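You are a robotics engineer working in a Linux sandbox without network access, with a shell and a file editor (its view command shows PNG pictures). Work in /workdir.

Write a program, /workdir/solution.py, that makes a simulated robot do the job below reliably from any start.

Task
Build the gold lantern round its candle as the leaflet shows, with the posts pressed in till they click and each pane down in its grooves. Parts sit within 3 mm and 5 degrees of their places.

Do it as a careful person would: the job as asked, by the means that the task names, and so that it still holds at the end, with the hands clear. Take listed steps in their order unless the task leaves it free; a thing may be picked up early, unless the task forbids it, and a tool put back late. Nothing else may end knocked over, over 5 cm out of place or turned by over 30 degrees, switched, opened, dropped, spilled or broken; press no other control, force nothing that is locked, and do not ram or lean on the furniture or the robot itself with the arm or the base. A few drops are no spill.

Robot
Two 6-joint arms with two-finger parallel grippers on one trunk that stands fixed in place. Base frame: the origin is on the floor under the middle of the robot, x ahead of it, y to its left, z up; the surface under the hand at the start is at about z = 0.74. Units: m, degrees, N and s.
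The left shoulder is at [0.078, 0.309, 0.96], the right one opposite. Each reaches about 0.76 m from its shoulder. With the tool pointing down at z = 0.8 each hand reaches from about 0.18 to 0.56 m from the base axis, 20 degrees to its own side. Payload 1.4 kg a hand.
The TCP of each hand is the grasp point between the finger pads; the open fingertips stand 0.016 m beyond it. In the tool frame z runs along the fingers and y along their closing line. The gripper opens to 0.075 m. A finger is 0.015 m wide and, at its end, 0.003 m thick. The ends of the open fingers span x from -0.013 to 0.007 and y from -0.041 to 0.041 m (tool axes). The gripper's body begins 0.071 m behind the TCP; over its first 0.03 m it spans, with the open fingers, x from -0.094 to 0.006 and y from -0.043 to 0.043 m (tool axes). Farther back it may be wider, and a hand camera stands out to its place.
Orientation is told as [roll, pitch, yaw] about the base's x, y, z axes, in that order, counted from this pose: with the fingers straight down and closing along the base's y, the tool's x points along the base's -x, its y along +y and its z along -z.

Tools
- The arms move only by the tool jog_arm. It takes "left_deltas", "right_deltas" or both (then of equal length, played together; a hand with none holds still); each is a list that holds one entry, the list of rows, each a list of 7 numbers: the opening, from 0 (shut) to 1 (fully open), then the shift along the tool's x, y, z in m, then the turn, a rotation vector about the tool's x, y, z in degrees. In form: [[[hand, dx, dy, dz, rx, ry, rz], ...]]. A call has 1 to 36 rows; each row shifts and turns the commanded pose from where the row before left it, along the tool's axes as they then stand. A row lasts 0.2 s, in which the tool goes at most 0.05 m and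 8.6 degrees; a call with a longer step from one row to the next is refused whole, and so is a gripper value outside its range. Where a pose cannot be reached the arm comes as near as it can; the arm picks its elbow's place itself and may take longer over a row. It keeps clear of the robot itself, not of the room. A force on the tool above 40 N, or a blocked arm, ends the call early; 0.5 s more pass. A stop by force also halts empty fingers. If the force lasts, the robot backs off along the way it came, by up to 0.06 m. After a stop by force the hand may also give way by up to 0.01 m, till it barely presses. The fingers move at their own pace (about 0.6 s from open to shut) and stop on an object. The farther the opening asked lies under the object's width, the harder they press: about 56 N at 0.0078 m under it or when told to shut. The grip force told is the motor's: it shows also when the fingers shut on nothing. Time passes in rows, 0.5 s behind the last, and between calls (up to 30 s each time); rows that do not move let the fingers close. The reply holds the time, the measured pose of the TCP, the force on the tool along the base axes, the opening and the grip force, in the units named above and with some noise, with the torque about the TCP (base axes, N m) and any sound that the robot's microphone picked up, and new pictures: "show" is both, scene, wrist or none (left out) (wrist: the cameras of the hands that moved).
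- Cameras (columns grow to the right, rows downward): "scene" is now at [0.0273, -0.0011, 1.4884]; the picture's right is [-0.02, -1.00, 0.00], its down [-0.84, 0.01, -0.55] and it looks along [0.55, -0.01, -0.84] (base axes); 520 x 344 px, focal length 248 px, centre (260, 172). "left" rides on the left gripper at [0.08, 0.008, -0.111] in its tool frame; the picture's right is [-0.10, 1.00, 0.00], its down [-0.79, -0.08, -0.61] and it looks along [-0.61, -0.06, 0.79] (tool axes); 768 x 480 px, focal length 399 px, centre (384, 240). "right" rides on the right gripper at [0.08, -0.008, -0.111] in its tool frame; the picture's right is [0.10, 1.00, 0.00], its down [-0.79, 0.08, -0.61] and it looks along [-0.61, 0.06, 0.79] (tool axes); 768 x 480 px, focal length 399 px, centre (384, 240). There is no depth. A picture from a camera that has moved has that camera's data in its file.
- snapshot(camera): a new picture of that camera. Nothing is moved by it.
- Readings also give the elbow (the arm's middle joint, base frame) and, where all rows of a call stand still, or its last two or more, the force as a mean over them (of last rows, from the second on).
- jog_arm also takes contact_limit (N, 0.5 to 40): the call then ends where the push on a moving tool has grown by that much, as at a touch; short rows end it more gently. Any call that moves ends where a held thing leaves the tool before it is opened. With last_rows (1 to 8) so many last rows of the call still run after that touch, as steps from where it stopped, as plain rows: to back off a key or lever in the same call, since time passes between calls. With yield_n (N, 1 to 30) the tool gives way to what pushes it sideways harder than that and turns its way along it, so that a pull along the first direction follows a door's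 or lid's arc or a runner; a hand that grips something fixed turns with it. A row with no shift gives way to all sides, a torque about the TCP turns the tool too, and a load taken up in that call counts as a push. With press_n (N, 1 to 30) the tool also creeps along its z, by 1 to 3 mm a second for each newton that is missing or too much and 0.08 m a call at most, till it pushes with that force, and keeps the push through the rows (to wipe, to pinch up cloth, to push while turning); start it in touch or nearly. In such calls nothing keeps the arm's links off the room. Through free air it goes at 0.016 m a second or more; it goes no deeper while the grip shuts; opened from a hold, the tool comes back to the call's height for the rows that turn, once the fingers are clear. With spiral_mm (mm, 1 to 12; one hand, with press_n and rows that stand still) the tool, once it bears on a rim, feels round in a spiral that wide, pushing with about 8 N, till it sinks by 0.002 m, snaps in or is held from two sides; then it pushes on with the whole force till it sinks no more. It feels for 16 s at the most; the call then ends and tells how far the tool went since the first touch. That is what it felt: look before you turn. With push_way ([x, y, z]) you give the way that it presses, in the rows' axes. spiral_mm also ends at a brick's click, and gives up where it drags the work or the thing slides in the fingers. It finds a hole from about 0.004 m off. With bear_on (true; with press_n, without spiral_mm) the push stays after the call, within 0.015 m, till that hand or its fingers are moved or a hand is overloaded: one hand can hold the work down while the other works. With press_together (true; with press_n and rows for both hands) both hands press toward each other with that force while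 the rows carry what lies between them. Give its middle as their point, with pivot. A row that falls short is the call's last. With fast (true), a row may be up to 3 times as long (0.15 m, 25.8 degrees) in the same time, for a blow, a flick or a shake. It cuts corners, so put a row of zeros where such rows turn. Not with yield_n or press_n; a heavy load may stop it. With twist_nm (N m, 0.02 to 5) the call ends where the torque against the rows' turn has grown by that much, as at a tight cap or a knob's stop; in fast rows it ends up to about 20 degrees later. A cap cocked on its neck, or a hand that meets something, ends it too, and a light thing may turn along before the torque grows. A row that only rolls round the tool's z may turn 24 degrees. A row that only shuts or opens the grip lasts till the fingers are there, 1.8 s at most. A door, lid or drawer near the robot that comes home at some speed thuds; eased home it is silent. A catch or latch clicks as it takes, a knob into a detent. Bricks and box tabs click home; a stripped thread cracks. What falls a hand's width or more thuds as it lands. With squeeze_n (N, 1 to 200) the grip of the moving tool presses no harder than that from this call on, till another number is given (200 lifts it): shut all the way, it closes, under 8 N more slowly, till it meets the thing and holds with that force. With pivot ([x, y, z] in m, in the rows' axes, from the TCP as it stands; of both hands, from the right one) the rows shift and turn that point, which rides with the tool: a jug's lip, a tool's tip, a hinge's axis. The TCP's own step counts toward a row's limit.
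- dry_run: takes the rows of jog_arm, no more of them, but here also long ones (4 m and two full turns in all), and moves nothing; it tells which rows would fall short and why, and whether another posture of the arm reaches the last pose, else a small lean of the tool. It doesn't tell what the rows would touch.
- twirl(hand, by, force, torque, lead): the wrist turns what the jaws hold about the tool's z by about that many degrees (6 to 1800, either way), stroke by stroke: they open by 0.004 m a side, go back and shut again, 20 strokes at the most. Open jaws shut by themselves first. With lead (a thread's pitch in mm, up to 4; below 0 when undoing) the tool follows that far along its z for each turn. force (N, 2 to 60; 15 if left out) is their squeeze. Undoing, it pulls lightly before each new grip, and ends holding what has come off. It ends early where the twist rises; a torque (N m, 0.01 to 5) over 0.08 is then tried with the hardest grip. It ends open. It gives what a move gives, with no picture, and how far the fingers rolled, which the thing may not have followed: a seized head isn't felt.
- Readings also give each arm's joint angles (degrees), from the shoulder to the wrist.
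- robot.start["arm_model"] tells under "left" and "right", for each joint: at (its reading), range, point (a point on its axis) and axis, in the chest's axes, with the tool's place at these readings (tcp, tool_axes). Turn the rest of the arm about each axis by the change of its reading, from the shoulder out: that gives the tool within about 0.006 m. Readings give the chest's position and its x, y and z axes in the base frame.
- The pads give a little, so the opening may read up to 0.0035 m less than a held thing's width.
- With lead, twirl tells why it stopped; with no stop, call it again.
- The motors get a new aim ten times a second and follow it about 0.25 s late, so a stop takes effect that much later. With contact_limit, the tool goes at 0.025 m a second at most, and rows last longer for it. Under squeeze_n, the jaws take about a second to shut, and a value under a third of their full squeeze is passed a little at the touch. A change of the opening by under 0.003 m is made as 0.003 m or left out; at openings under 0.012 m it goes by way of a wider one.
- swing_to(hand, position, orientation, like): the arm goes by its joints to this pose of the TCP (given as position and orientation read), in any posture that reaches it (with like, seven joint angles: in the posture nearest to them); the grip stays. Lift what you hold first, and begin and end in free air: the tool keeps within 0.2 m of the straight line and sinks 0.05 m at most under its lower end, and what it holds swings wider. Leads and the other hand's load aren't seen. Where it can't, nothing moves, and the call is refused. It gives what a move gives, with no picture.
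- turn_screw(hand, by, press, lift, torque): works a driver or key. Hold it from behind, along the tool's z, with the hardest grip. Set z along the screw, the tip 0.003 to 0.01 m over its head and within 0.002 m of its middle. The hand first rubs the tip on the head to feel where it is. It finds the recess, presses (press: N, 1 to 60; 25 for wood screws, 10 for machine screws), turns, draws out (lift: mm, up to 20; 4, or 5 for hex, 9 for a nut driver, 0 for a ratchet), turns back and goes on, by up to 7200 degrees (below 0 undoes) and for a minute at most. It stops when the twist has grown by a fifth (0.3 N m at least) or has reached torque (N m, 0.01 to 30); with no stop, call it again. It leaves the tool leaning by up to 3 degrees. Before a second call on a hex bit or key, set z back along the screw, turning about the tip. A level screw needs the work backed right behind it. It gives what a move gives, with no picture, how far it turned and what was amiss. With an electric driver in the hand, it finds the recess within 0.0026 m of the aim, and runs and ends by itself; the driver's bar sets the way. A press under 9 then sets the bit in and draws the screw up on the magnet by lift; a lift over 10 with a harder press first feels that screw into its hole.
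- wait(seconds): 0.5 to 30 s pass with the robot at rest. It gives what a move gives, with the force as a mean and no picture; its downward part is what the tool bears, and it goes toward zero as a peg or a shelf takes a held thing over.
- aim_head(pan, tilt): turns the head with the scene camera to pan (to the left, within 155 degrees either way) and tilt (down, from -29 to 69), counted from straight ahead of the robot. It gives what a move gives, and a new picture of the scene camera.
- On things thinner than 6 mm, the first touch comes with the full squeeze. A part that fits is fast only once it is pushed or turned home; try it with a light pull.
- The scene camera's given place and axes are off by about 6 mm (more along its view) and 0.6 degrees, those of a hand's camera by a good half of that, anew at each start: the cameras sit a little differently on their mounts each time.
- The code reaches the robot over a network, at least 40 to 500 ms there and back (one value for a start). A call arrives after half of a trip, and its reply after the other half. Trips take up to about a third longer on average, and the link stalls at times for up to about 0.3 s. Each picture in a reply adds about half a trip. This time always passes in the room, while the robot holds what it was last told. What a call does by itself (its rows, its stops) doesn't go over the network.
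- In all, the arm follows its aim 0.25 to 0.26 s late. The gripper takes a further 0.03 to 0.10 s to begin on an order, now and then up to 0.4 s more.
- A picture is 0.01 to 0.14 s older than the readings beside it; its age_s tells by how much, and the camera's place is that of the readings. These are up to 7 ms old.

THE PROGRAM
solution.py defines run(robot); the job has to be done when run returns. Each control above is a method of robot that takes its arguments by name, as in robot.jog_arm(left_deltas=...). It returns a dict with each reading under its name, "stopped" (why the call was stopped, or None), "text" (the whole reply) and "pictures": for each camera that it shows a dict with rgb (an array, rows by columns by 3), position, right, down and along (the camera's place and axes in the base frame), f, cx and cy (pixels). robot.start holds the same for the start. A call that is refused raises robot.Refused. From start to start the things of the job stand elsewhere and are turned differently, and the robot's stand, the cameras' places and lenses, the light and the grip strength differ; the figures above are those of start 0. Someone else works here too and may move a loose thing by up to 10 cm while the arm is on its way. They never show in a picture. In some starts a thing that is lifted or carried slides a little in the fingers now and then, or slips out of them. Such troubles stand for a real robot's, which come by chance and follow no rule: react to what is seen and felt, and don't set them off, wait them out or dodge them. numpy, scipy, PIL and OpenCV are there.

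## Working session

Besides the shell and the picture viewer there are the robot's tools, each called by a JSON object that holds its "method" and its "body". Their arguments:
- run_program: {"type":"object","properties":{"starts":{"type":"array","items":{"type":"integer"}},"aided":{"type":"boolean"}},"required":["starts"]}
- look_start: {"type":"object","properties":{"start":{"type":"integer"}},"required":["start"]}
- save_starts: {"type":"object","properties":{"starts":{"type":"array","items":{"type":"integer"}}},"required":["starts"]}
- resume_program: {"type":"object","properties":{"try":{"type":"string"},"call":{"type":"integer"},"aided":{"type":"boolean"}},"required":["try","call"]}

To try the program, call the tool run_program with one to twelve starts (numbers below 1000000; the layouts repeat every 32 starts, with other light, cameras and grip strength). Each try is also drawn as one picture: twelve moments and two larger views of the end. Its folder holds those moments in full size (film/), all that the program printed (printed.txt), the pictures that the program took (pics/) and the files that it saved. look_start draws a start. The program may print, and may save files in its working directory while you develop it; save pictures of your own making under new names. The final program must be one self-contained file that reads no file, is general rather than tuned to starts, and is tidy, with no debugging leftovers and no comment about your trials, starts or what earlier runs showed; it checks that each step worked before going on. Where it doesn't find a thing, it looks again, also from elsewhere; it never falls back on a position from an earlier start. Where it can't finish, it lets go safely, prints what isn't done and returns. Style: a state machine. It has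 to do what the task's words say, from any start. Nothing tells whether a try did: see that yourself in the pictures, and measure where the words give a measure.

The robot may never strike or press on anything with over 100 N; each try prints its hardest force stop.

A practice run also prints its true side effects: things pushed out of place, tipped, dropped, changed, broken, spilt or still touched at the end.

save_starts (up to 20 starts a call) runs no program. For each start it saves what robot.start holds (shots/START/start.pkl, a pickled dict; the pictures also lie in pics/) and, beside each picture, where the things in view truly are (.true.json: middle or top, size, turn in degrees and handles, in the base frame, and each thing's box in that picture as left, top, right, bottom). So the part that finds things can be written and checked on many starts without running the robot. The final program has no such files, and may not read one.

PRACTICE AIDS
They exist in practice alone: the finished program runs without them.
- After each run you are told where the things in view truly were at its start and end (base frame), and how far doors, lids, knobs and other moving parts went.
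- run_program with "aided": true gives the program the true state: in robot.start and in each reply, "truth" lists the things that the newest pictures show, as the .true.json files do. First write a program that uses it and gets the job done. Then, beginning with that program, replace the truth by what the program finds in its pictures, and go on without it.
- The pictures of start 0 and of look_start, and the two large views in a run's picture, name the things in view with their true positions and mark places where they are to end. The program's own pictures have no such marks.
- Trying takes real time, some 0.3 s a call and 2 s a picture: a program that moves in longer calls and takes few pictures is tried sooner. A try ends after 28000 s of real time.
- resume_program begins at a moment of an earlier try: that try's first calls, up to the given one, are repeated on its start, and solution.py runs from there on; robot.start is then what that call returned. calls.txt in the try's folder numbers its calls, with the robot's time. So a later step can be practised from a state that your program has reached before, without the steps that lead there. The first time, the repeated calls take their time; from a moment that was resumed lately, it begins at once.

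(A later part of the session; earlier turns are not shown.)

```bash
cd /workdir && cat src/00_head.py src/10_geometry.py src/12_kinematics.py src/20_shapes_core.py src/22_gripper.py src/24_parts.py
```

```text
import itertools

import cv2
import numpy as np
from scipy.sparse.csgraph import dijkstra
from scipy.spatial import ConvexHull
from scipy.spatial.transform import Rotation

TABLE = 0.74

# --------------------------------------------------------------------------
# Rigid geometry. Poses are 4 x 4 matrices in metres; angles are in degrees.
# --------------------------------------------------------------------------
X, Y, Z = np.eye(3)


def rot(vector):
    """Rotation matrix of a rotation vector in degrees."""
    return cv2.Rodrigues(np.radians(np.asarray(vector, float)))[0]


def rotvec(R):
    return Rotation.from_matrix(R).as_rotvec(degrees=True)


def pose(R=np.eye(3), t=(0, 0, 0)):
    T = np.eye(4)
    T[:3, :3], T[:3, 3] = R, t
    return T


def shift(x=0.0, y=0.0, z=0.0):
    return pose(t=(x, y, z))


def spin(degrees):
    return pose(rot(Z * degrees))


def inv(T):
    return pose(T[:3, :3].T, -T[:3, :3].T @ T[:3, 3])


def carry(T, points):
    return np.asarray(points, float) @ T[:3, :3].T + T[:3, 3]


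def nudge(x):
    """Small pose from three shifts in mm and three turns in degrees."""
    return pose(rot(x[3:6]), np.asarray(x[:3], float) / 1000)


def offset(T):
    """The inverse of nudge."""
    return np.r_[T[:3, 3] * 1000, rotvec(T[:3, :3])]


def about(point, T):
    """The motion T, done with its origin at a point."""
    return pose(t=point) @ T @ pose(t=-np.asarray(point))


def standing(x, y, yaw, z):
    return pose(rot(Z * yaw), (x, y, z))


def yaw_of(T):
    return np.degrees(np.arctan2(T[1, 0], T[0, 0]))


def lean_of(T):
    return np.degrees(np.arccos(np.clip(T[2, 2], -1, 1)))


def bearing(v):
    return np.degrees(np.arctan2(v[1], v[0]))


def heading(degrees):
    return rot(Z * degrees)[:, 0]


def wrap(degrees, period=360.0):
    return (degrees + period / 2) % period - period / 2


def norm(v):
    return float(np.linalg.norm(v))


def unit(v):
    return np.asarray(v, float) / norm(v)


def blend(A, B, part):
    """The pose that lies a part of the straight way from A to B."""
    turn = rotvec(A[:3, :3].T @ B[:3, :3])
    return pose(A[:3, :3] @ rot(turn * part), A[:3, 3] + (B[:3, 3] - A[:3, 3]) * part)


# --------------------------------------------------------------------------
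# The arms' kinematics, for many postures at once
# --------------------------------------------------------------------------
SIDES = {"left": 1, "right": -1}
DOWN = pose(np.diag([-1.0, 1, -1]))
JOINT_LOW = np.array([-148, -88, 20, -88, 2, -118.0])
JOINT_HIGH = np.array([173, 118, 175, 88, 178, 118.0])
JOINT_AXES = (2, 1, 1, 1, 0, 2)
UPPER_ARM, FOREARM, ELBOW_OFFSET, WRIST_LINK = 0.264, 0.245, 0.06, 0.074
HAND_TO_TCP = shift(-0.044, 0, -0.1663) @ DOWN


def arm_foot(side):
    return np.array([0.06, 0.3 * SIDES[side], 0.96])


def tool_pose(point, yaw, tilt=0.0):
    """Fingers down, then tilted to point along the heading yaw."""
    return pose(rot(Z * yaw) @ rot(-Y * tilt), point) @ DOWN


def turns(axis, degrees):
    T = np.tile(np.eye(4), (len(degrees), 1, 1))
    a, b = (axis + 1) % 3, (axis + 2) % 3
    T[:, a, a] = T[:, b, b] = np.cos(np.radians(degrees))
    T[:, b, a] = np.sin(np.radians(degrees))
    T[:, a, b] = -T[:, b, a]
    return T


def joint_signs(side):
    s = SIDES[side]
    return np.array([-s, 1, 1, 1, s, s])


def arm_frames(side, q):
    """The frames of the six joints and of the tool, for each row of q."""
    angles = (np.atleast_2d(q) - [0, 0, 0, 180, 90, 0]) * joint_signs(side)
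    links = (pose(t=arm_foot(side)), shift(0.02), shift(z=UPPER_ARM), shift(-ELBOW_OFFSET, 0, FOREARM),
             shift(z=-WRIST_LINK), np.eye(4))
    frames = [np.eye(4)]
    for link, axis, angle in zip(links, JOINT_AXES, angles.T):
        frames.append(frames[-1] @ link @ turns(axis, angle))
    return np.stack(frames[1:] + [frames[-1] @ HAND_TO_TCP], 1)


def joint_angles(side, tools):
    """Joint angles for tool poses; out of reach, those of the stretched arm."""
    s, hands = SIDES[side], np.reshape(tools, (-1, 4, 4)) @ inv(HAND_TO_TCP)
    w = hands[:, :3, 3] - arm_foot(side)
    swing = np.degrees(np.arctan2(w[:, 1], w[:, 0]))
    hands = turns(2, -swing) @ hands
    pitch = np.arctan2(hands[:, 0, 2], hands[:, 2, 2])
    sideways = -np.degrees(np.arcsin(np.clip(hands[:, 1, 2], -1, 1)))
    out = np.hypot(w[:, 0], w[:, 1]) - 0.02 + WRIST_LINK * np.sin(pitch)
    up = w[:, 2] + WRIST_LINK * np.cos(pitch)
    lower = np.hypot(FOREARM, ELBOW_OFFSET)
    bend = np.arccos(np.clip((out ** 2 + up ** 2 - UPPER_ARM ** 2 - lower ** 2) / (2 * UPPER_ARM * lower), -1, 1))
    shoulder = np.degrees(np.arctan2(out, up) - np.arctan2(lower * np.sin(bend), UPPER_ARM + lower * np.cos(bend)))
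    elbow = np.degrees(bend + np.arctan2(ELBOW_OFFSET, FOREARM))
    hands = turns(0, -sideways) @ turns(1, -np.degrees(pitch)) @ hands
    roll = np.degrees(np.arctan2(hands[:, 1, 0], hands[:, 0, 0]))
    wrist = wrap(np.degrees(pitch) - shoulder - elbow + 180)
    return np.stack([-s * swing, shoulder, elbow, wrist, 90 + s * sideways, s * roll], 1)


def joint_room(q):
    """Degrees left to the nearest joint limit."""
    return np.minimum(q - JOINT_LOW, JOINT_HIGH - q).min(-1)


def joint_torques(side, frames, points, force):
    """What a force at a point asks of each joint, in N m."""
    axes = np.stack([frames[:, joint, :3, axis] for joint, axis in enumerate(JOINT_AXES)], 1)
    return (axes * np.cross(points[:, None] - frames[:, :6, :3, 3], force)).sum(2) * joint_signs(side)


def weight_torques(side, q):
    """Roughly what the arm's own weight asks of each joint."""
    frames = arm_frames(side, q)
    places = frames[:, :, :3, 3]
    masses = ((1, 1.0, (places[:, 1] + places[:, 2]) / 2), (2, 1.0, (places[:, 2] + places[:, 3]) / 2),
              (3, 0.45, places[:, 4]), (5, 0.9, places[:, 5] - 0.056 * frames[:, 5, :3, 2]))
    return sum(joint_torques(side, frames, at, -9.8 * mass * Z) * (np.arange(6) <= link) for link, mass, at in masses)


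# --------------------------------------------------------------------------
# Shapes: convex solids that hide things, and edges that show in pictures
# --------------------------------------------------------------------------
def hull(points):
    """A convex solid, as the planes round some points given in mm."""
    planes = ConvexHull(np.asarray(points, float) / 1000).equations
    return planes[np.unique(planes.round(4), axis=0, return_index=True)[1]]


def corners(half_x, half_y, z, x=0.0, y=0.0):
    return [(x + a * half_x, y + b * half_y, z) for a, b in ((-1, -1), (1, -1), (1, 1), (-1, 1))]


def block(half_x, half_y, low, high, x=0.0, y=0.0):
    return hull(corners(half_x, half_y, low, x, y) + corners(half_x, half_y, high, x, y))


def round_points(radius, z, count):
    angles = np.linspace(0, 2 * np.pi, count, endpoint=False)
    return np.stack([radius * np.cos(angles), radius * np.sin(angles), np.full(count, float(z))], 1)


def cylinder(radius, low, high):
    return hull(np.vstack([round_points(radius, z, 16) for z in (low, high)]))


def line(a, b, step=4.0, trim=1.5):
    """Edge samples (point, direction) between two points given in mm."""
    a, b = np.asarray(a, float), np.asarray(b, float)
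    length, way = norm(b - a), unit(b - a)
    trim = min(trim, length / 4)
    places = np.linspace(trim, length - trim, max(2, int(round(length / step))))
    return np.hstack([(a + way * places[:, None]) / 1000, np.tile(way, (len(places), 1))])


def outline(points, step=4.0):
    return np.vstack([line(a, b, step) for a, b in zip(points, list(points[1:]) + [points[0]])])


def box_edges(half_x, half_y, low, high, step):
    bottom, top = corners(half_x, half_y, low), corners(half_x, half_y, high)
    return [outline(bottom, step), outline(top, step)] + [line(a, b, step) for a, b in zip(bottom, top)]


def circle(radius, z, count):
    points = round_points(radius, z, count)
    return np.hstack([points / 1000, np.cross(Z, points) / radius])


def turned(edges, degrees):
    R = rot(Z * degrees)
    return np.hstack([edges[:, :3] @ R.T, edges[:, 3:] @ R.T])


def fourfold(edges):
    return np.vstack([turned(edges, 90 * k) for k in range(4)])


def flanks(radius, low, high, eye, step=3.0):
    """The two lines along which the eye sees an upright cylinder end."""
    spread = np.degrees(np.arccos(min(1.0, radius / 1000 / norm(eye[:2]))))
    feet = [heading(bearing(eye) + side * spread) * radius for side in (-1, 1)]
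    return np.vstack([line(foot + Z * low, foot + Z * high, step) for foot in feet])


class Shape:
    """extra(eye) gives the edges that depend on the viewpoint. A warm shape
    is redder than whatever is usually behind it. Of a faint one, only the
    outline is sure to show."""

    def __init__(self, solids, edges=(), extra=None, warm=False, faint=False):
        self.solids, self.extra, self.warm, self.faint = list(solids), extra, warm, faint
        self.edges = np.vstack(list(edges)) if len(edges) else np.zeros((0, 6))

    def edges_from(self, eye):
        return self.edges if self.extra is None else np.vstack([self.edges, self.extra(eye)])


def gripper_shape(side, opening):
    """A gripper in its tool frame. The left one mirrors the right one."""
    half, mirror = opening * 500, 1 if side == "right" else -1
    solids, edges = [block(50, 45, -101, -69, x=-44), block(4, 30, -70, -61, 1, -mirror * (half - 5))], []
    for sign in (-1, 1):
        def at(x, y, z):
            return x, sign * (y + half), z
        root = [at(6.8, 7.6, -12), at(6.8, 0.5, -12), at(-28, 0.6, -12), at(-28, 7.6, -12)]
        solids.append(hull(root + [at(x, y, 15.5) for x in (6.8, -4.6) for y in (0, 2.7)]))
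        solids.append(hull(root + [at(x, y, z) for x in (6.8, -62) for y in (3, 25) for z in (-51, -68)]))
        edges += [line(at(6.8, 2.65, 15.2), at(6.8, 7.6, -12), 2.8),
                  line(at(6.8, 7.6, -12), at(6.8, 22.7, -48), 3),
                  line(at(-4.6, 0, 15.2), at(-18.2, 0.1, 0), 2.4),
                  line(at(-18.2, 0.1, 0), at(-40.2, 1.6, -25), 3.5),
                  line(at(6.8, 0.5, 15.2), at(6.8, 2.2, 15.2), 0.5, 0.2),
                  line(at(6.8, 0, 15.2), at(-4.6, 0, 15.2), 3.3)]
    if opening > 0.05:
        edges.append(line((4.3, mirror * (28 - half), -61.3), (4.3, mirror * (14 - half), -61.3), 1.5))
    return Shape(solids), Shape([], edges)



def base_shape():
    side = [line((-63, 63, 19.8), (63, 63, 19.8), 4.5), line((-67.6, 67.6, 1.3), (67.6, 67.6, 1.3), 6),
            line((63, 63, 6), (63, 63, 19.8)), outline(corners(6.35, 6.35, 20, 48, 48), 3)]
    rings = [circle(24.85, 29, 36), circle(22.3, 29, 36), circle(24.9, 20, 36)]
    solids = [block(67.6, 67.6, 1, 5), block(63, 63, 5, 19.8), cylinder(24.85, 20, 29)]
    return Shape(solids, [fourfold(np.vstack(side))] + rings, warm=True)


def post_shape():
    """Its origin is at the shoulder, where the tenon begins."""
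    low, high, top = (corners(r, r, z, 5.75, 5.75) for r, z in ((3.25, 0), (3.25, 116), (2, 120)))
    ribs = [hull(np.array(low + high + top) @ rot(Z * 90 * k)) for k in range(4)]
    side = [line(low[k], high[k], 8, 3) for k in (1, 2, 3)]
    side += [line(a, b, 9, 1) for a, b in ((top[1], top[2]), (top[2], top[3]), (low[1], low[2]), (low[2], low[3]),
                                          (high[2], top[2]), ((-2.5, 5, 120), (2.5, 5, 120)))]
    side += [line((6, 6, -1), (6, 6, -10), 2.5), line((-4.2, 4.2, -13), (4.2, 4.2, -13), 2.5)]
    tenon = hull(corners(6, 6, 0) + corners(6, 6, -10) + corners(4.2, 4.2, -13))
    return Shape(ribs + [block(5, 5, 0, 120), tenon], [fourfold(np.vstack(side))], warm=True)


def pane_shape():
    """Its origin is at the middle of its lower edge, which runs along x."""
    def node(i, j):
        return 35.3 * i, 0, 3.2 + 37 * j
    wires = [line(node(i, 0), node(i, 3), 7, 4) for i in (-1, 1)]
    wires += [line(node(-1, j), node(1, j), 7, 4) for j in (0, 3)]
    wires += [line(node(i + 0.5, j + 0.5), node(i + a, j + b), 20, 7)
              for i in (-1, 0) for j in range(3) for a in (0, 1) for b in (0, 1)]
    wires = np.vstack(wires)

    def wire_flanks(eye):
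        way = np.cross(wires[:, 3:], eye - wires[:, :3])
        way = np.hstack([way / np.linalg.norm(way, axis=1)[:, None] * 0.00115, 0 * way])
        near = wires + [0, np.sign(eye[1]) * 0.0021, 0, 0, 0, 0]
        facing = abs(unit(eye - [0, 0, 0.06])[1]) > 0.2
        return np.vstack([near + way, near - way]) if facing else np.zeros((0, 6))
    return Shape([block(42.4, 2, 0, 117)], box_edges(42.4, 2, 0, 117, 4.5), wire_flanks)


def roof_shape():
    levels = [(62, 0), (62, 10.6), (29.2, 23.7), (10.6, 39.4)]
    side = [line((-a, a, z), (a, a, z), 5) for a, z in levels]
    side += [line((a, a, z), (b, b, w)) for (a, z), (b, w) in zip(levels, levels[1:])]
    rings = [corners(a, a, z) for a, z in levels]
    ball = np.vstack([round_points(13.3 * np.cos(k), 57.8 + 13.3 * np.sin(k), 8) for k in (-1.2, -0.4, 0.4, 1.2)])

    def ball_outline(eye):
        centre = Z * 0.0578
        way = unit(eye - centre)
        across = unit(np.cross(way, Z))
        R, ring = np.stack([across, np.cross(way, across), way]), circle(13.7, 0, 20)
        return np.hstack([ring[:, :3] @ R + centre, ring[:, 3:] @ R])
    solids = [hull(rings[0] + rings[1] + rings[2]), hull(rings[2] + rings[3]), hull(ball)]
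    return Shape(solids, [fourfold(np.vstack(side))], ball_outline, warm=True, faint=True)


def candle_shape():
    return Shape([cylinder(20, 0, 61.5), cylinder(3.5, 61.5, 80)], [circle(20, 0, 36), circle(20, 61.5, 36)],
                 lambda eye: flanks(20, 0, 61.5, eye))


def block_shape(half_x, half_y, height):
    return Shape([block(half_x, half_y, 0, height)], box_edges(half_x, half_y, 0, height, 6), warm=True)


SHAPES = {"base": base_shape(), "post": post_shape(), "pane": pane_shape(), "roof": roof_shape(),
          "candle": candle_shape(), "post block": block_shape(115, 28, 19.7),
          "pane block": block_shape(55, 95, 25.7)}
```

```bash
cd /workdir && cat src/26_bulk.py src/28_belief.py src/30_vision.py
```

```text
# --------------------------------------------------------------------------
# Bulk, for keeping clear: boxes for what stands, balls for what moves
# --------------------------------------------------------------------------
def lattice(xs, ys, zs):
    return np.array(list(itertools.product(xs, ys, zs)), float)


def border(half_x, half_y, z, step):
    points = corners(half_x, half_y, z)
    return np.vstack([line(a, b, step, 0)[:-1, :3] for a, b in zip(points, points[1:] + points[:1])]) * 1000


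def balls(*groups):
    """Rows of centre and radius in m, from groups of (points, radius) in mm."""
    return np.vstack([np.c_[np.reshape(points, (-1, 3)), np.full(np.size(points) // 3, r)] for points, r in groups]) / 1000


# Half length, half width, bottom, top and corner radius, in mm.
BOXES = {"base": [(68, 68, 0, 5, 0), (65, 65, 5, 20, 0), (25, 25, 20, 29, 25)],
         "candle": [(20, 20, 0, 62, 20), (4, 4, 62, 80, 4)],
         "post": [(9, 9, -13, 120, 0)],
         "pane": [(42.5, 2, 0, 117, 0)],
         "roof": [(63.5, 63.5, 0, 12, 0), (48, 48, 12, 22, 0), (28, 28, 22, 31, 0), (16, 16, 31, 41, 0),
                  (13, 13, 41, 72, 13)],
         "post block": [(115, 28, 0, 20, 0)],
         "pane block": [(55, 95, 0, 26, 0)],
         "platform": [(160, 440, 0, 45, 0), (35, 40, 45, 700, 30)]}
BALLS = {"base": balls((border(58, 58, 10, 17), 10)),
         "candle": balls((lattice([0], [0], (20, 45, 60)), 20), (round_points(16, 4, 8), 4)),
         "post": balls((lattice([0], [0], range(8, 115, 15)), 12), ((0, 0, -6), 7)),
         "pane": balls((border(40, 56, 0, 12)[:, [0, 2, 1]] + [0, 0, 58.5], 2.5),
                       (lattice((-20, 0, 20), [0], (20, 45, 70)), 2.5)),
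         "roof": balls((border(57, 57, 6, 15), 6), (lattice((-30, 0, 30), (-30, 0, 30), [12]), 12)),
         "post block": balls((border(105, 18, 10, 18), 10)),
         "pane block": balls((border(42, 82, 13, 20), 13))}
PLATFORM = shift(z=0.85)
PLATFORM_SHAPE = Shape([block(150, 440, -100, 12)])
HAND_BALLS = balls((lattice((-79, -56, -33, -9), (-30, 0, 30), [-86]), 19), (lattice([-44], [0], (-120, -160)), 36),
                   ((84, 0, -122), 30), ((45, 0, -128), 20), ((12, 0, -122), 20))
FINGER_BALLS = balls(([(5.2, 1.4, 14), (-3.4, 1.4, 14)], 1.6), (lattice((4.5, -3, -11), [2.2], [5]), 2.4),
                     (lattice((3.8, -7, -18), [3], [-4]), 3.2), (lattice((3, -10, -24), [4], [-13]), 4.2),
                     (lattice((0, -16, -33), [7], [-25]), 7), (lattice((-3, -22, -42), [11], [-40]), 10),
                     (lattice((-6, -28, -50), [14], [-56]), 13))
LIMB_BALLS = {1: balls((lattice([0], [0], (70, 135, 200)), 42)),
              2: balls(((0, 0, 0), 55), (lattice([-60], [0], (45, 95, 145, 195, 245)), 38)),
              3: balls(((0, 0, -65), 42))}
LIMB_SHAPES = {1: Shape([block(40, 40, 0, 290)]), 2: Shape([block(36, 36, -10, 275, x=-55)]),
               3: Shape([block(40, 36, -105, 30)]),
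               6: Shape([block(34, 34, -195, -101, x=-44), block(50, 24, -145, -113, x=58)])}


def moved_balls(T, rows):
    """Balls carried by one pose or by many."""
    centres = rows[:, :3] @ np.swapaxes(T[..., :3, :3], -1, -2) + T[..., None, :3, 3]
    return np.concatenate([centres, np.broadcast_to(rows[:, 3:], centres.shape[:-1] + (1,))], -1)


def arm_balls(frames, opening, load=()):
    """The balls of an arm in many postures; load is given in the tool's frame."""
    finger = FINGER_BALLS + [0, opening / 2, 0, 0]
    hand = np.vstack([HAND_BALLS, finger, finger * [1, -1, 1, 1], *load])
    return np.concatenate([moved_balls(frames[:, link], rows) for link, rows in [*LIMB_BALLS.items(), (6, hand)]], 1)


def self_gaps(side, rows):
    """How far the hand, among an arm's balls, is from that arm's foot and upper arm."""
    hand = rows[..., sum(map(len, LIMB_BALLS.values())):, :]
    foot = np.broadcast_to(np.c_[arm_foot(side) - np.outer((0, 0.05), Z), (0.06, 0.06)], rows.shape[:-2] + (2, 4))
    near = np.concatenate([foot, rows[..., :len(LIMB_BALLS[1]), :]], -2)
    spans = np.linalg.norm(hand[..., :, None, :3] - near[..., None, :, :3], axis=-1)
    return (spans - hand[..., :, None, 3] - near[..., None, :, 3]).min((-1, -2)) - 0.008


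def shunned(rows):
    """An arm's balls as the other arm has to treat them: fewer, and larger."""
    rows = rows.reshape(-1, 4)
    return rows[(rows[:, 3] > 0.0095) | (rows[:, 3] < 0.002)] + [0, 0, 0, 0.024]


class Obstacles:
    """The table, the robot's platform, things given as (kind, pose), and balls.
    For the arm of a given side, its own body counts too."""

    def __init__(self, things, other_balls=(), table=True, side=None):
        self.things, self.balls = [("platform", PLATFORM)] + list(things), other_balls
        self.floor, self.side = TABLE if table else 0.0, side

    def gaps(self, rows):
        """The least gap for each set of balls."""
        centres, radii = rows[..., :3], rows[..., 3]
        gaps = centres[..., 2] - self.floor
        for kind, T in self.things:
            local = (centres - T[:3, 3]) @ T[:3, :3] * 1000
            for half_x, half_y, low, high, radius in BOXES[kind]:
                x, y = np.abs(local[..., 0]) - half_x + radius, np.abs(local[..., 1]) - half_y + radius
                flat = np.hypot(np.maximum(x, 0), np.maximum(y, 0)) + np.minimum(np.maximum(x, y), 0) - radius
                up = np.abs(local[..., 2] - (low + high) / 2) - (high - low) / 2
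                gap = np.hypot(np.maximum(flat, 0), np.maximum(up, 0)) + np.minimum(np.maximum(flat, up), 0)
                gaps = np.minimum(gaps, gap / 1000)
        for ball in self.balls:
            gaps = np.minimum(gaps, np.sqrt(((centres - ball[:3]) ** 2).sum(-1)) - ball[3])
        return np.minimum((gaps - radii).min(-1), self_gaps(self.side, rows) if self.side else 1.0)


# --------------------------------------------------------------------------
# What is believed about the places of cameras, hands and things
# --------------------------------------------------------------------------
def doubt(across, up, tilt, yaw):
    """Standard deviations, in mm and degrees, of a nudge."""
    return np.array([across, across, up, tilt, tilt, yaw], float)


class Belief:
    """All estimated values, with their joint covariance."""

    def __init__(self):
        self.x, self.covariance = np.zeros(0), np.zeros((0, 0))

    def add(self, sigma):
        slots = slice(len(self.x), len(self.x) + len(sigma))
        self.x = np.pad(self.x, (0, len(sigma)))
        self.covariance = np.pad(self.covariance, (0, len(sigma)))
        self.loosen(slots, sigma)
        return slots

    def loosen(self, slots, sigma, keep=1.0):
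        """Keep a part of what is known of some values, and add doubt."""
        self.x[slots] *= keep
        self.covariance[slots] *= keep
        self.covariance[:, slots] *= keep
        self.covariance[slots, slots] += np.diag(np.square(sigma))

    def expect_small(self, slope, sigma):
        """Take it that slope @ x is zero, give or take sigma."""
        cross = self.covariance @ slope.T
        self.covariance -= cross @ np.linalg.solve(slope @ cross + sigma ** 2 * np.eye(len(slope)), cross.T)

    def save(self):
        return self.x.copy(), self.covariance.copy()

    def restore(self, saved):
        self.x, self.covariance = saved[0].copy(), saved[1].copy()


class Room:
    """The frame in which all poses are finally given."""

    def pose(self):
        return np.eye(4)

    def slope(self):
        return 0.0

    def loosen(self, sigma):
        pass


ROOM = Room()


class Node:
    """Something whose pose, relative to a parent, is estimated."""

    def __init__(self, belief, sigma, local=np.eye(4)):
        self.belief, self.slots = belief, belief.add(sigma)
        self.parent, self.local, self.pivot = ROOM, local, np.zeros(3)

    def relative(self, x):
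        return self.local @ about(self.pivot, nudge(x))

    def pose(self):
        return self.parent.pose() @ self.relative(self.belief.x[self.slots])

    def point(self):
        return self.pose()[:3, 3]

    def slope(self):
        """The twist (m, radians, about the room's origin) for a unit change of each value."""
        x = self.belief.x[self.slots]
        above, slope = self.parent.pose(), np.zeros((6, len(self.belief.x))) + self.parent.slope()
        back = inv(above @ self.relative(x))
        for k, step in enumerate(np.eye(len(x)) * 1e-4):
            D = (above @ self.relative(x + step) @ back - np.eye(4)) * 1e4
            slope[:, self.slots.start + k] = [*D[:3, 3], D[2, 1], D[0, 2], D[1, 0]]
        return slope

    def loosen(self, sigma):
        self.belief.loosen(self.slots, sigma)


class Thing(Node):
    def __init__(self, belief, kind, shape=None):
        super().__init__(belief, np.zeros(6))
        self.kind, self.shape = kind, shape or SHAPES[kind]
        self.known = False

    def put(self, parent, local, sigma, pivot=np.zeros(3)):
        """Begin anew from this pose, with the doubt about a pivot in the thing's frame."""
        self.parent, self.local, self.pivot, self.known = parent, local, pivot, True
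        self.belief.loosen(self.slots, sigma, keep=0.0)

    def placed(self):
        return self.known and (not isinstance(self.parent, Thing) or self.parent.placed())


# --------------------------------------------------------------------------
# Pictures, and fitting the edges of known shapes to them
# --------------------------------------------------------------------------
class View:
    """A picture, and the node that stands for its camera."""

    def __init__(self, picture, camera, noise=1.5):
        self.camera, self.noise = camera, noise
        self.f = float(picture["f"])
        self.centre = np.array([picture["cx"], picture["cy"]], float) - 0.5
        self.size = np.array(picture["rgb"].shape[1::-1])
        r, g, b = cv2.split(cv2.GaussianBlur(picture["rgb"].astype(np.float32), (0, 0), 0.7))
        grey = (r + g + b) / 3
        self.channels = cv2.merge([grey, 1.2 * (r - b), 1.2 * (r + b - 2 * g)])
        r, g, b = np.log(r + 12), np.log(g + 12), np.log(b + 12)
        self.tints = cv2.merge([r - b, r + b - 2 * g, np.log(grey + 12)])

    def pixels(self, points):
        """Pixels of points given in the camera's frame."""
        return points[..., :2] / np.maximum(points[..., 2:], 1e-3) * self.f + self.centre

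    def rays(self, pixels):
        """Directions, in the camera's frame, through pixels."""
        flat = (np.asarray(pixels, float) - self.centre) / self.f
        return np.concatenate([flat, np.ones_like(flat[..., :1])], -1)

    def inside(self, pixels, margin=0):
        return np.all((pixels >= margin) & (pixels <= self.size - 1 - margin), -1)


def camera_pose(picture):
    axes = np.array([picture["right"], picture["down"], picture["along"]], float).T
    return pose(Rotation.from_matrix(axes).as_matrix(), picture["position"])


def sample(image, pixels):
    """Values of an image at a two-dimensional array of pixels."""
    pixels = np.asarray(pixels, np.float32)
    return cv2.remap(image, pixels[..., 0], pixels[..., 1], cv2.INTER_LINEAR,
                     borderMode=cv2.BORDER_REPLICATE)


def blocked(solids, eye, points, grow):
    """Which points the convex solids, grown by a margin, hide from the eye."""
    hidden = np.zeros(len(points), bool)
    for planes in solids:
        at_eye = planes[:, :3] @ eye + planes[:, 3] - grow
        at_point = points @ planes[:, :3].T + planes[:, 3] - grow
        slope = at_point - at_eye
        cross = -at_eye / np.where(np.abs(slope) < 1e-12, 1e-12, slope)
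        enter = np.where(slope < 0, cross, 0).max(1)
        leave = np.where(slope >= 0, cross, 1).min(1)
        hidden |= (enter > 0) & (enter < np.minimum(leave, 1))
    return hidden


def hidden_by(screens, eye, points):
    """Which points are hidden by screens, each a shape, its pose and a margin."""
    hidden = np.zeros(len(points), bool)
    for shape, T, margin in screens:
        back = inv(T)
        hidden[~hidden] = blocked(shape.solids, carry(back, eye), carry(back, points[~hidden]), margin)
    return hidden


def visible_edges(view, things, screens):
    """The edge samples that a view should show, no closer than three pixels:
    their points and directions in the room, and the numbers of their things."""
    camera = view.camera.pose()
    eye, back = camera[:3, 3], inv(camera)
    poses = [thing.pose() for thing in things]
    found = [np.zeros((0, 7))]
    for number, (thing, T) in enumerate(zip(things, poses)):
        own_eye = carry(inv(T), eye)
        edges = thing.shape.edges_from(own_eye)
        seen = carry(back @ T, edges[:, :3])
        edges = edges[(seen[:, 2] > 0.02) & view.inside(view.pixels(seen), 3)]
        edges = edges[~blocked(thing.shape.solids, own_eye, edges[:, :3], -0.0003)]
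        found.append(np.c_[carry(T, edges[:, :3]), edges[:, 3:] @ T[:3, :3].T, np.full(len(edges), number)])
    found = np.vstack(found)
    found = found[~hidden_by(screens, eye, found[:, :3])]
    for number, (thing, T) in enumerate(zip(things, poses)):
        found = found[(found[:, 6] == number) | ~hidden_by([(thing.shape, T, -0.0002)], eye, found[:, :3])]
    cells = view.pixels(carry(back, found[:, :3])) // 3
    found = found[np.sort(np.unique(cells @ [1, 1000], return_index=True)[1])]
    return found[:, :3], found[:, 3:6], found[:, 6].astype(int)


class Samples:
    """A view's edge samples: pixels, normals, and how far each moves along its
    normal for a unit change of each estimated value."""

    def __init__(self, view, things, screens, slopes):
        points, ways, self.numbers = visible_edges(view, things, screens)
        camera = view.camera.pose()
        seen = carry(inv(camera), points)
        self.view, self.pixels = view, view.pixels(seen)
        along = view.pixels(seen + ways @ camera[:3, :3] * 1e-4) - self.pixels
        self.normals = along[:, ::-1] * [1, -1] / (np.linalg.norm(along, axis=1)[:, None] + 1e-9)
        push = np.c_[self.normals, -(self.normals * seen[:, :2]).sum(1) / seen[:, 2]] * view.f / seen[:, 2:]
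        push = push @ camera[:3, :3].T
        wrench = np.c_[push, np.cross(points, push)]
        self.slope, self.signs = -wrench @ slopes[view.camera], np.zeros(len(points))
        for number in np.unique(self.numbers):
            own, thing = self.numbers == number, things[number]
            self.slope[own] += wrench[own] @ slopes[thing]
            if thing.shape.warm:
                behind = [carry(camera, view.rays(self.pixels[own] + self.normals[own] * k) * (seen[own, 2:] + 0.3))
                          for k in (-2, 2)]
                covered = [hidden_by([(thing.shape, thing.pose(), 0)], camera[:3, 3], far) for far in behind]
                self.signs[own] = covered[0] * 1.0 - covered[1]

    def profiles(self, reach):
        """Edge strength along each normal. A sign tells that the colour gets less
        warm along the normal, as it does from gold to the background."""
        steps = np.arange(-reach - 1, reach + 2)
        track = self.pixels[:, None] + self.normals[:, None] * steps[None, :, None]
        along = self.normals[:, None, ::-1] * [1.5, -1.5]
        values = sum(sample(self.view.channels, track + along * k) for k in (-1, 0, 1)) / 3
        change = values[:, 2:] - values[:, :-2]
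        size = np.linalg.norm(change, axis=2)
        agree = -change[..., 1] / (size + 1e-6) * self.signs[:, None]
        strength = size / (cv2.blur(values[..., 0], (9, 1))[:, 1:-1] + 25)
        strength *= np.where(self.signs[:, None] != 0, np.clip(0.55 + agree, 0.15, 1.3), 1)
        return strength * self.view.inside(track[:, 1:-1], 1)


def nearest_peaks(strength, spread):
    """For each sample and each offset: the best edge nearby and its weight."""
    n, width = strength.shape
    left, mid, right = strength[:, :-2], strength[:, 1:-1], strength[:, 2:]
    is_peak = (mid > left) & (mid >= right) & (mid > 0.035)
    fine = 0.5 * (left - right) / np.minimum(left - 2 * mid + right, -1e-6)
    steps = np.arange(width) - width // 2
    places = steps[1:-1] + np.clip(fine, -0.5, 0.5)
    weights = np.where(is_peak, mid ** 2 / (mid ** 2 + 0.10 ** 2), 0)
    best = np.argsort(-weights, 1)[:, :8]
    places, weights = np.take_along_axis(places, best, 1), np.take_along_axis(weights, best, 1)
    near = weights[:, None] / (1 + ((places[:, None] - steps[None, :, None]) / spread) ** 2)
    pick = near.argmax(2)
    return np.take_along_axis(places, pick, 1), np.take_along_axis(weights, pick, 1)


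def best_step(J, strength, noise, used, tries, spreads):
    """The step, in standard deviations, that lays the samples on the strongest
    edges, tried from many random beginnings. used is the step already taken."""
    reach, size, rows = strength.shape[1] // 2, J.shape[1], np.arange(len(J))
    outer = (J[:, :, None] * J[:, None, :]).reshape(len(J), -1)
    steps = np.random.default_rng(0).normal(size=(tries, size)) - used
    steps *= np.minimum(1, 0.6 * reach / (np.sqrt(((steps @ J.T) ** 2).mean(1)) + 1e-9))[:, None]
    steps[0] = 0
    for spread in spreads:
        places, weights = nearest_peaks(strength, spread)
        for _ in range(4):
            at = steps @ J.T
            index = np.clip(np.rint(at).astype(int) + reach, 0, 2 * reach)
            aim, weight = places[rows, index], weights[rows, index]
            near = 1 / (1 + ((aim - at) / spread) ** 2)
            trust = weight * near ** 2 / noise ** 2
            H = (trust @ outer).reshape(-1, size, size) + np.eye(size)
            steps = np.linalg.solve(H, ((trust * aim) @ J - used)[..., None])[..., 0]
        scores = (weight * near).sum(1) - ((used + steps) ** 2).sum(1)
        order = np.argsort(-scores)
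        steps, best = steps[order[:len(order) // 3 + 1]], order[0]
    return steps[0], H[best], (np.abs(aim - at)[best] < 1.3) & (weight[best] > 0.2)


class Fit:
    """For each thing, which of its edge samples in view met an edge."""

    def __init__(self, met):
        self.met = met

    def count(self, thing):
        return len(self.met.get(thing, ()))

    def share(self, *things):
        met = np.concatenate([self.met.get(thing, ()) for thing in things or self.met] + [()])
        return float(met.mean()) if len(met) else 0.0


def fit_edges(belief, views, things, screens):
    """Change the belief so that the things' edges lie on those in the pictures.
    screens() gives what else hides them."""
    prior = belief.x.copy()
    values, vectors = np.linalg.eigh(belief.covariance)
    root = vectors * np.sqrt(np.maximum(values, 0))
    used = np.zeros(len(prior))
    slopes = {node: node.slope() @ root for node in things + [view.camera for view in views]}
    for stage, spreads in enumerate(((5, 3, 1.5), (2, 1.2), (1.0,))):
        groups = [Samples(view, things, screens(), slopes) for view in views]
        groups = [group for group in groups if len(group.pixels)]
        if not groups:
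            return Fit({})
        J = np.vstack([group.slope for group in groups])
        ways = np.linalg.eigh(J.T @ J)[1][:, ::-1]
        effects = np.abs(J @ ways).max(0)
        reach, tries, keep = 6, 1, effects >= min(0.03, effects.max())
        if stage == 0:
            range_px = np.percentile(np.linalg.norm(J, axis=1), 90)
            reach, tries = int(np.clip(3 * range_px + 3, 6, 60)), int(np.clip(3 * range_px ** 2, 12, 400))
            keep = effects >= min(max(0.7, np.sort(effects)[-min(18, len(effects))]), effects.max())
        ways = ways[:, keep]
        strength = np.vstack([group.profiles(reach) for group in groups])
        noise = np.concatenate([np.full(len(group.pixels), group.view.noise) for group in groups])
        step, H, met = best_step(J @ ways, strength, noise, used @ ways, tries, spreads)
        used += ways @ step
        belief.x = prior + root @ used
    learnt = root @ ways
    belief.covariance = belief.covariance - learnt @ (np.eye(len(H)) - np.linalg.inv(H)) @ learnt.T
    numbers = np.concatenate([group.numbers for group in groups])
    outlines = np.concatenate([group.signs != 0 for group in groups])
    return Fit({thing: met[(numbers == number) & (outlines | (not thing.shape.faint))]
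                for number, thing in enumerate(things)})
```

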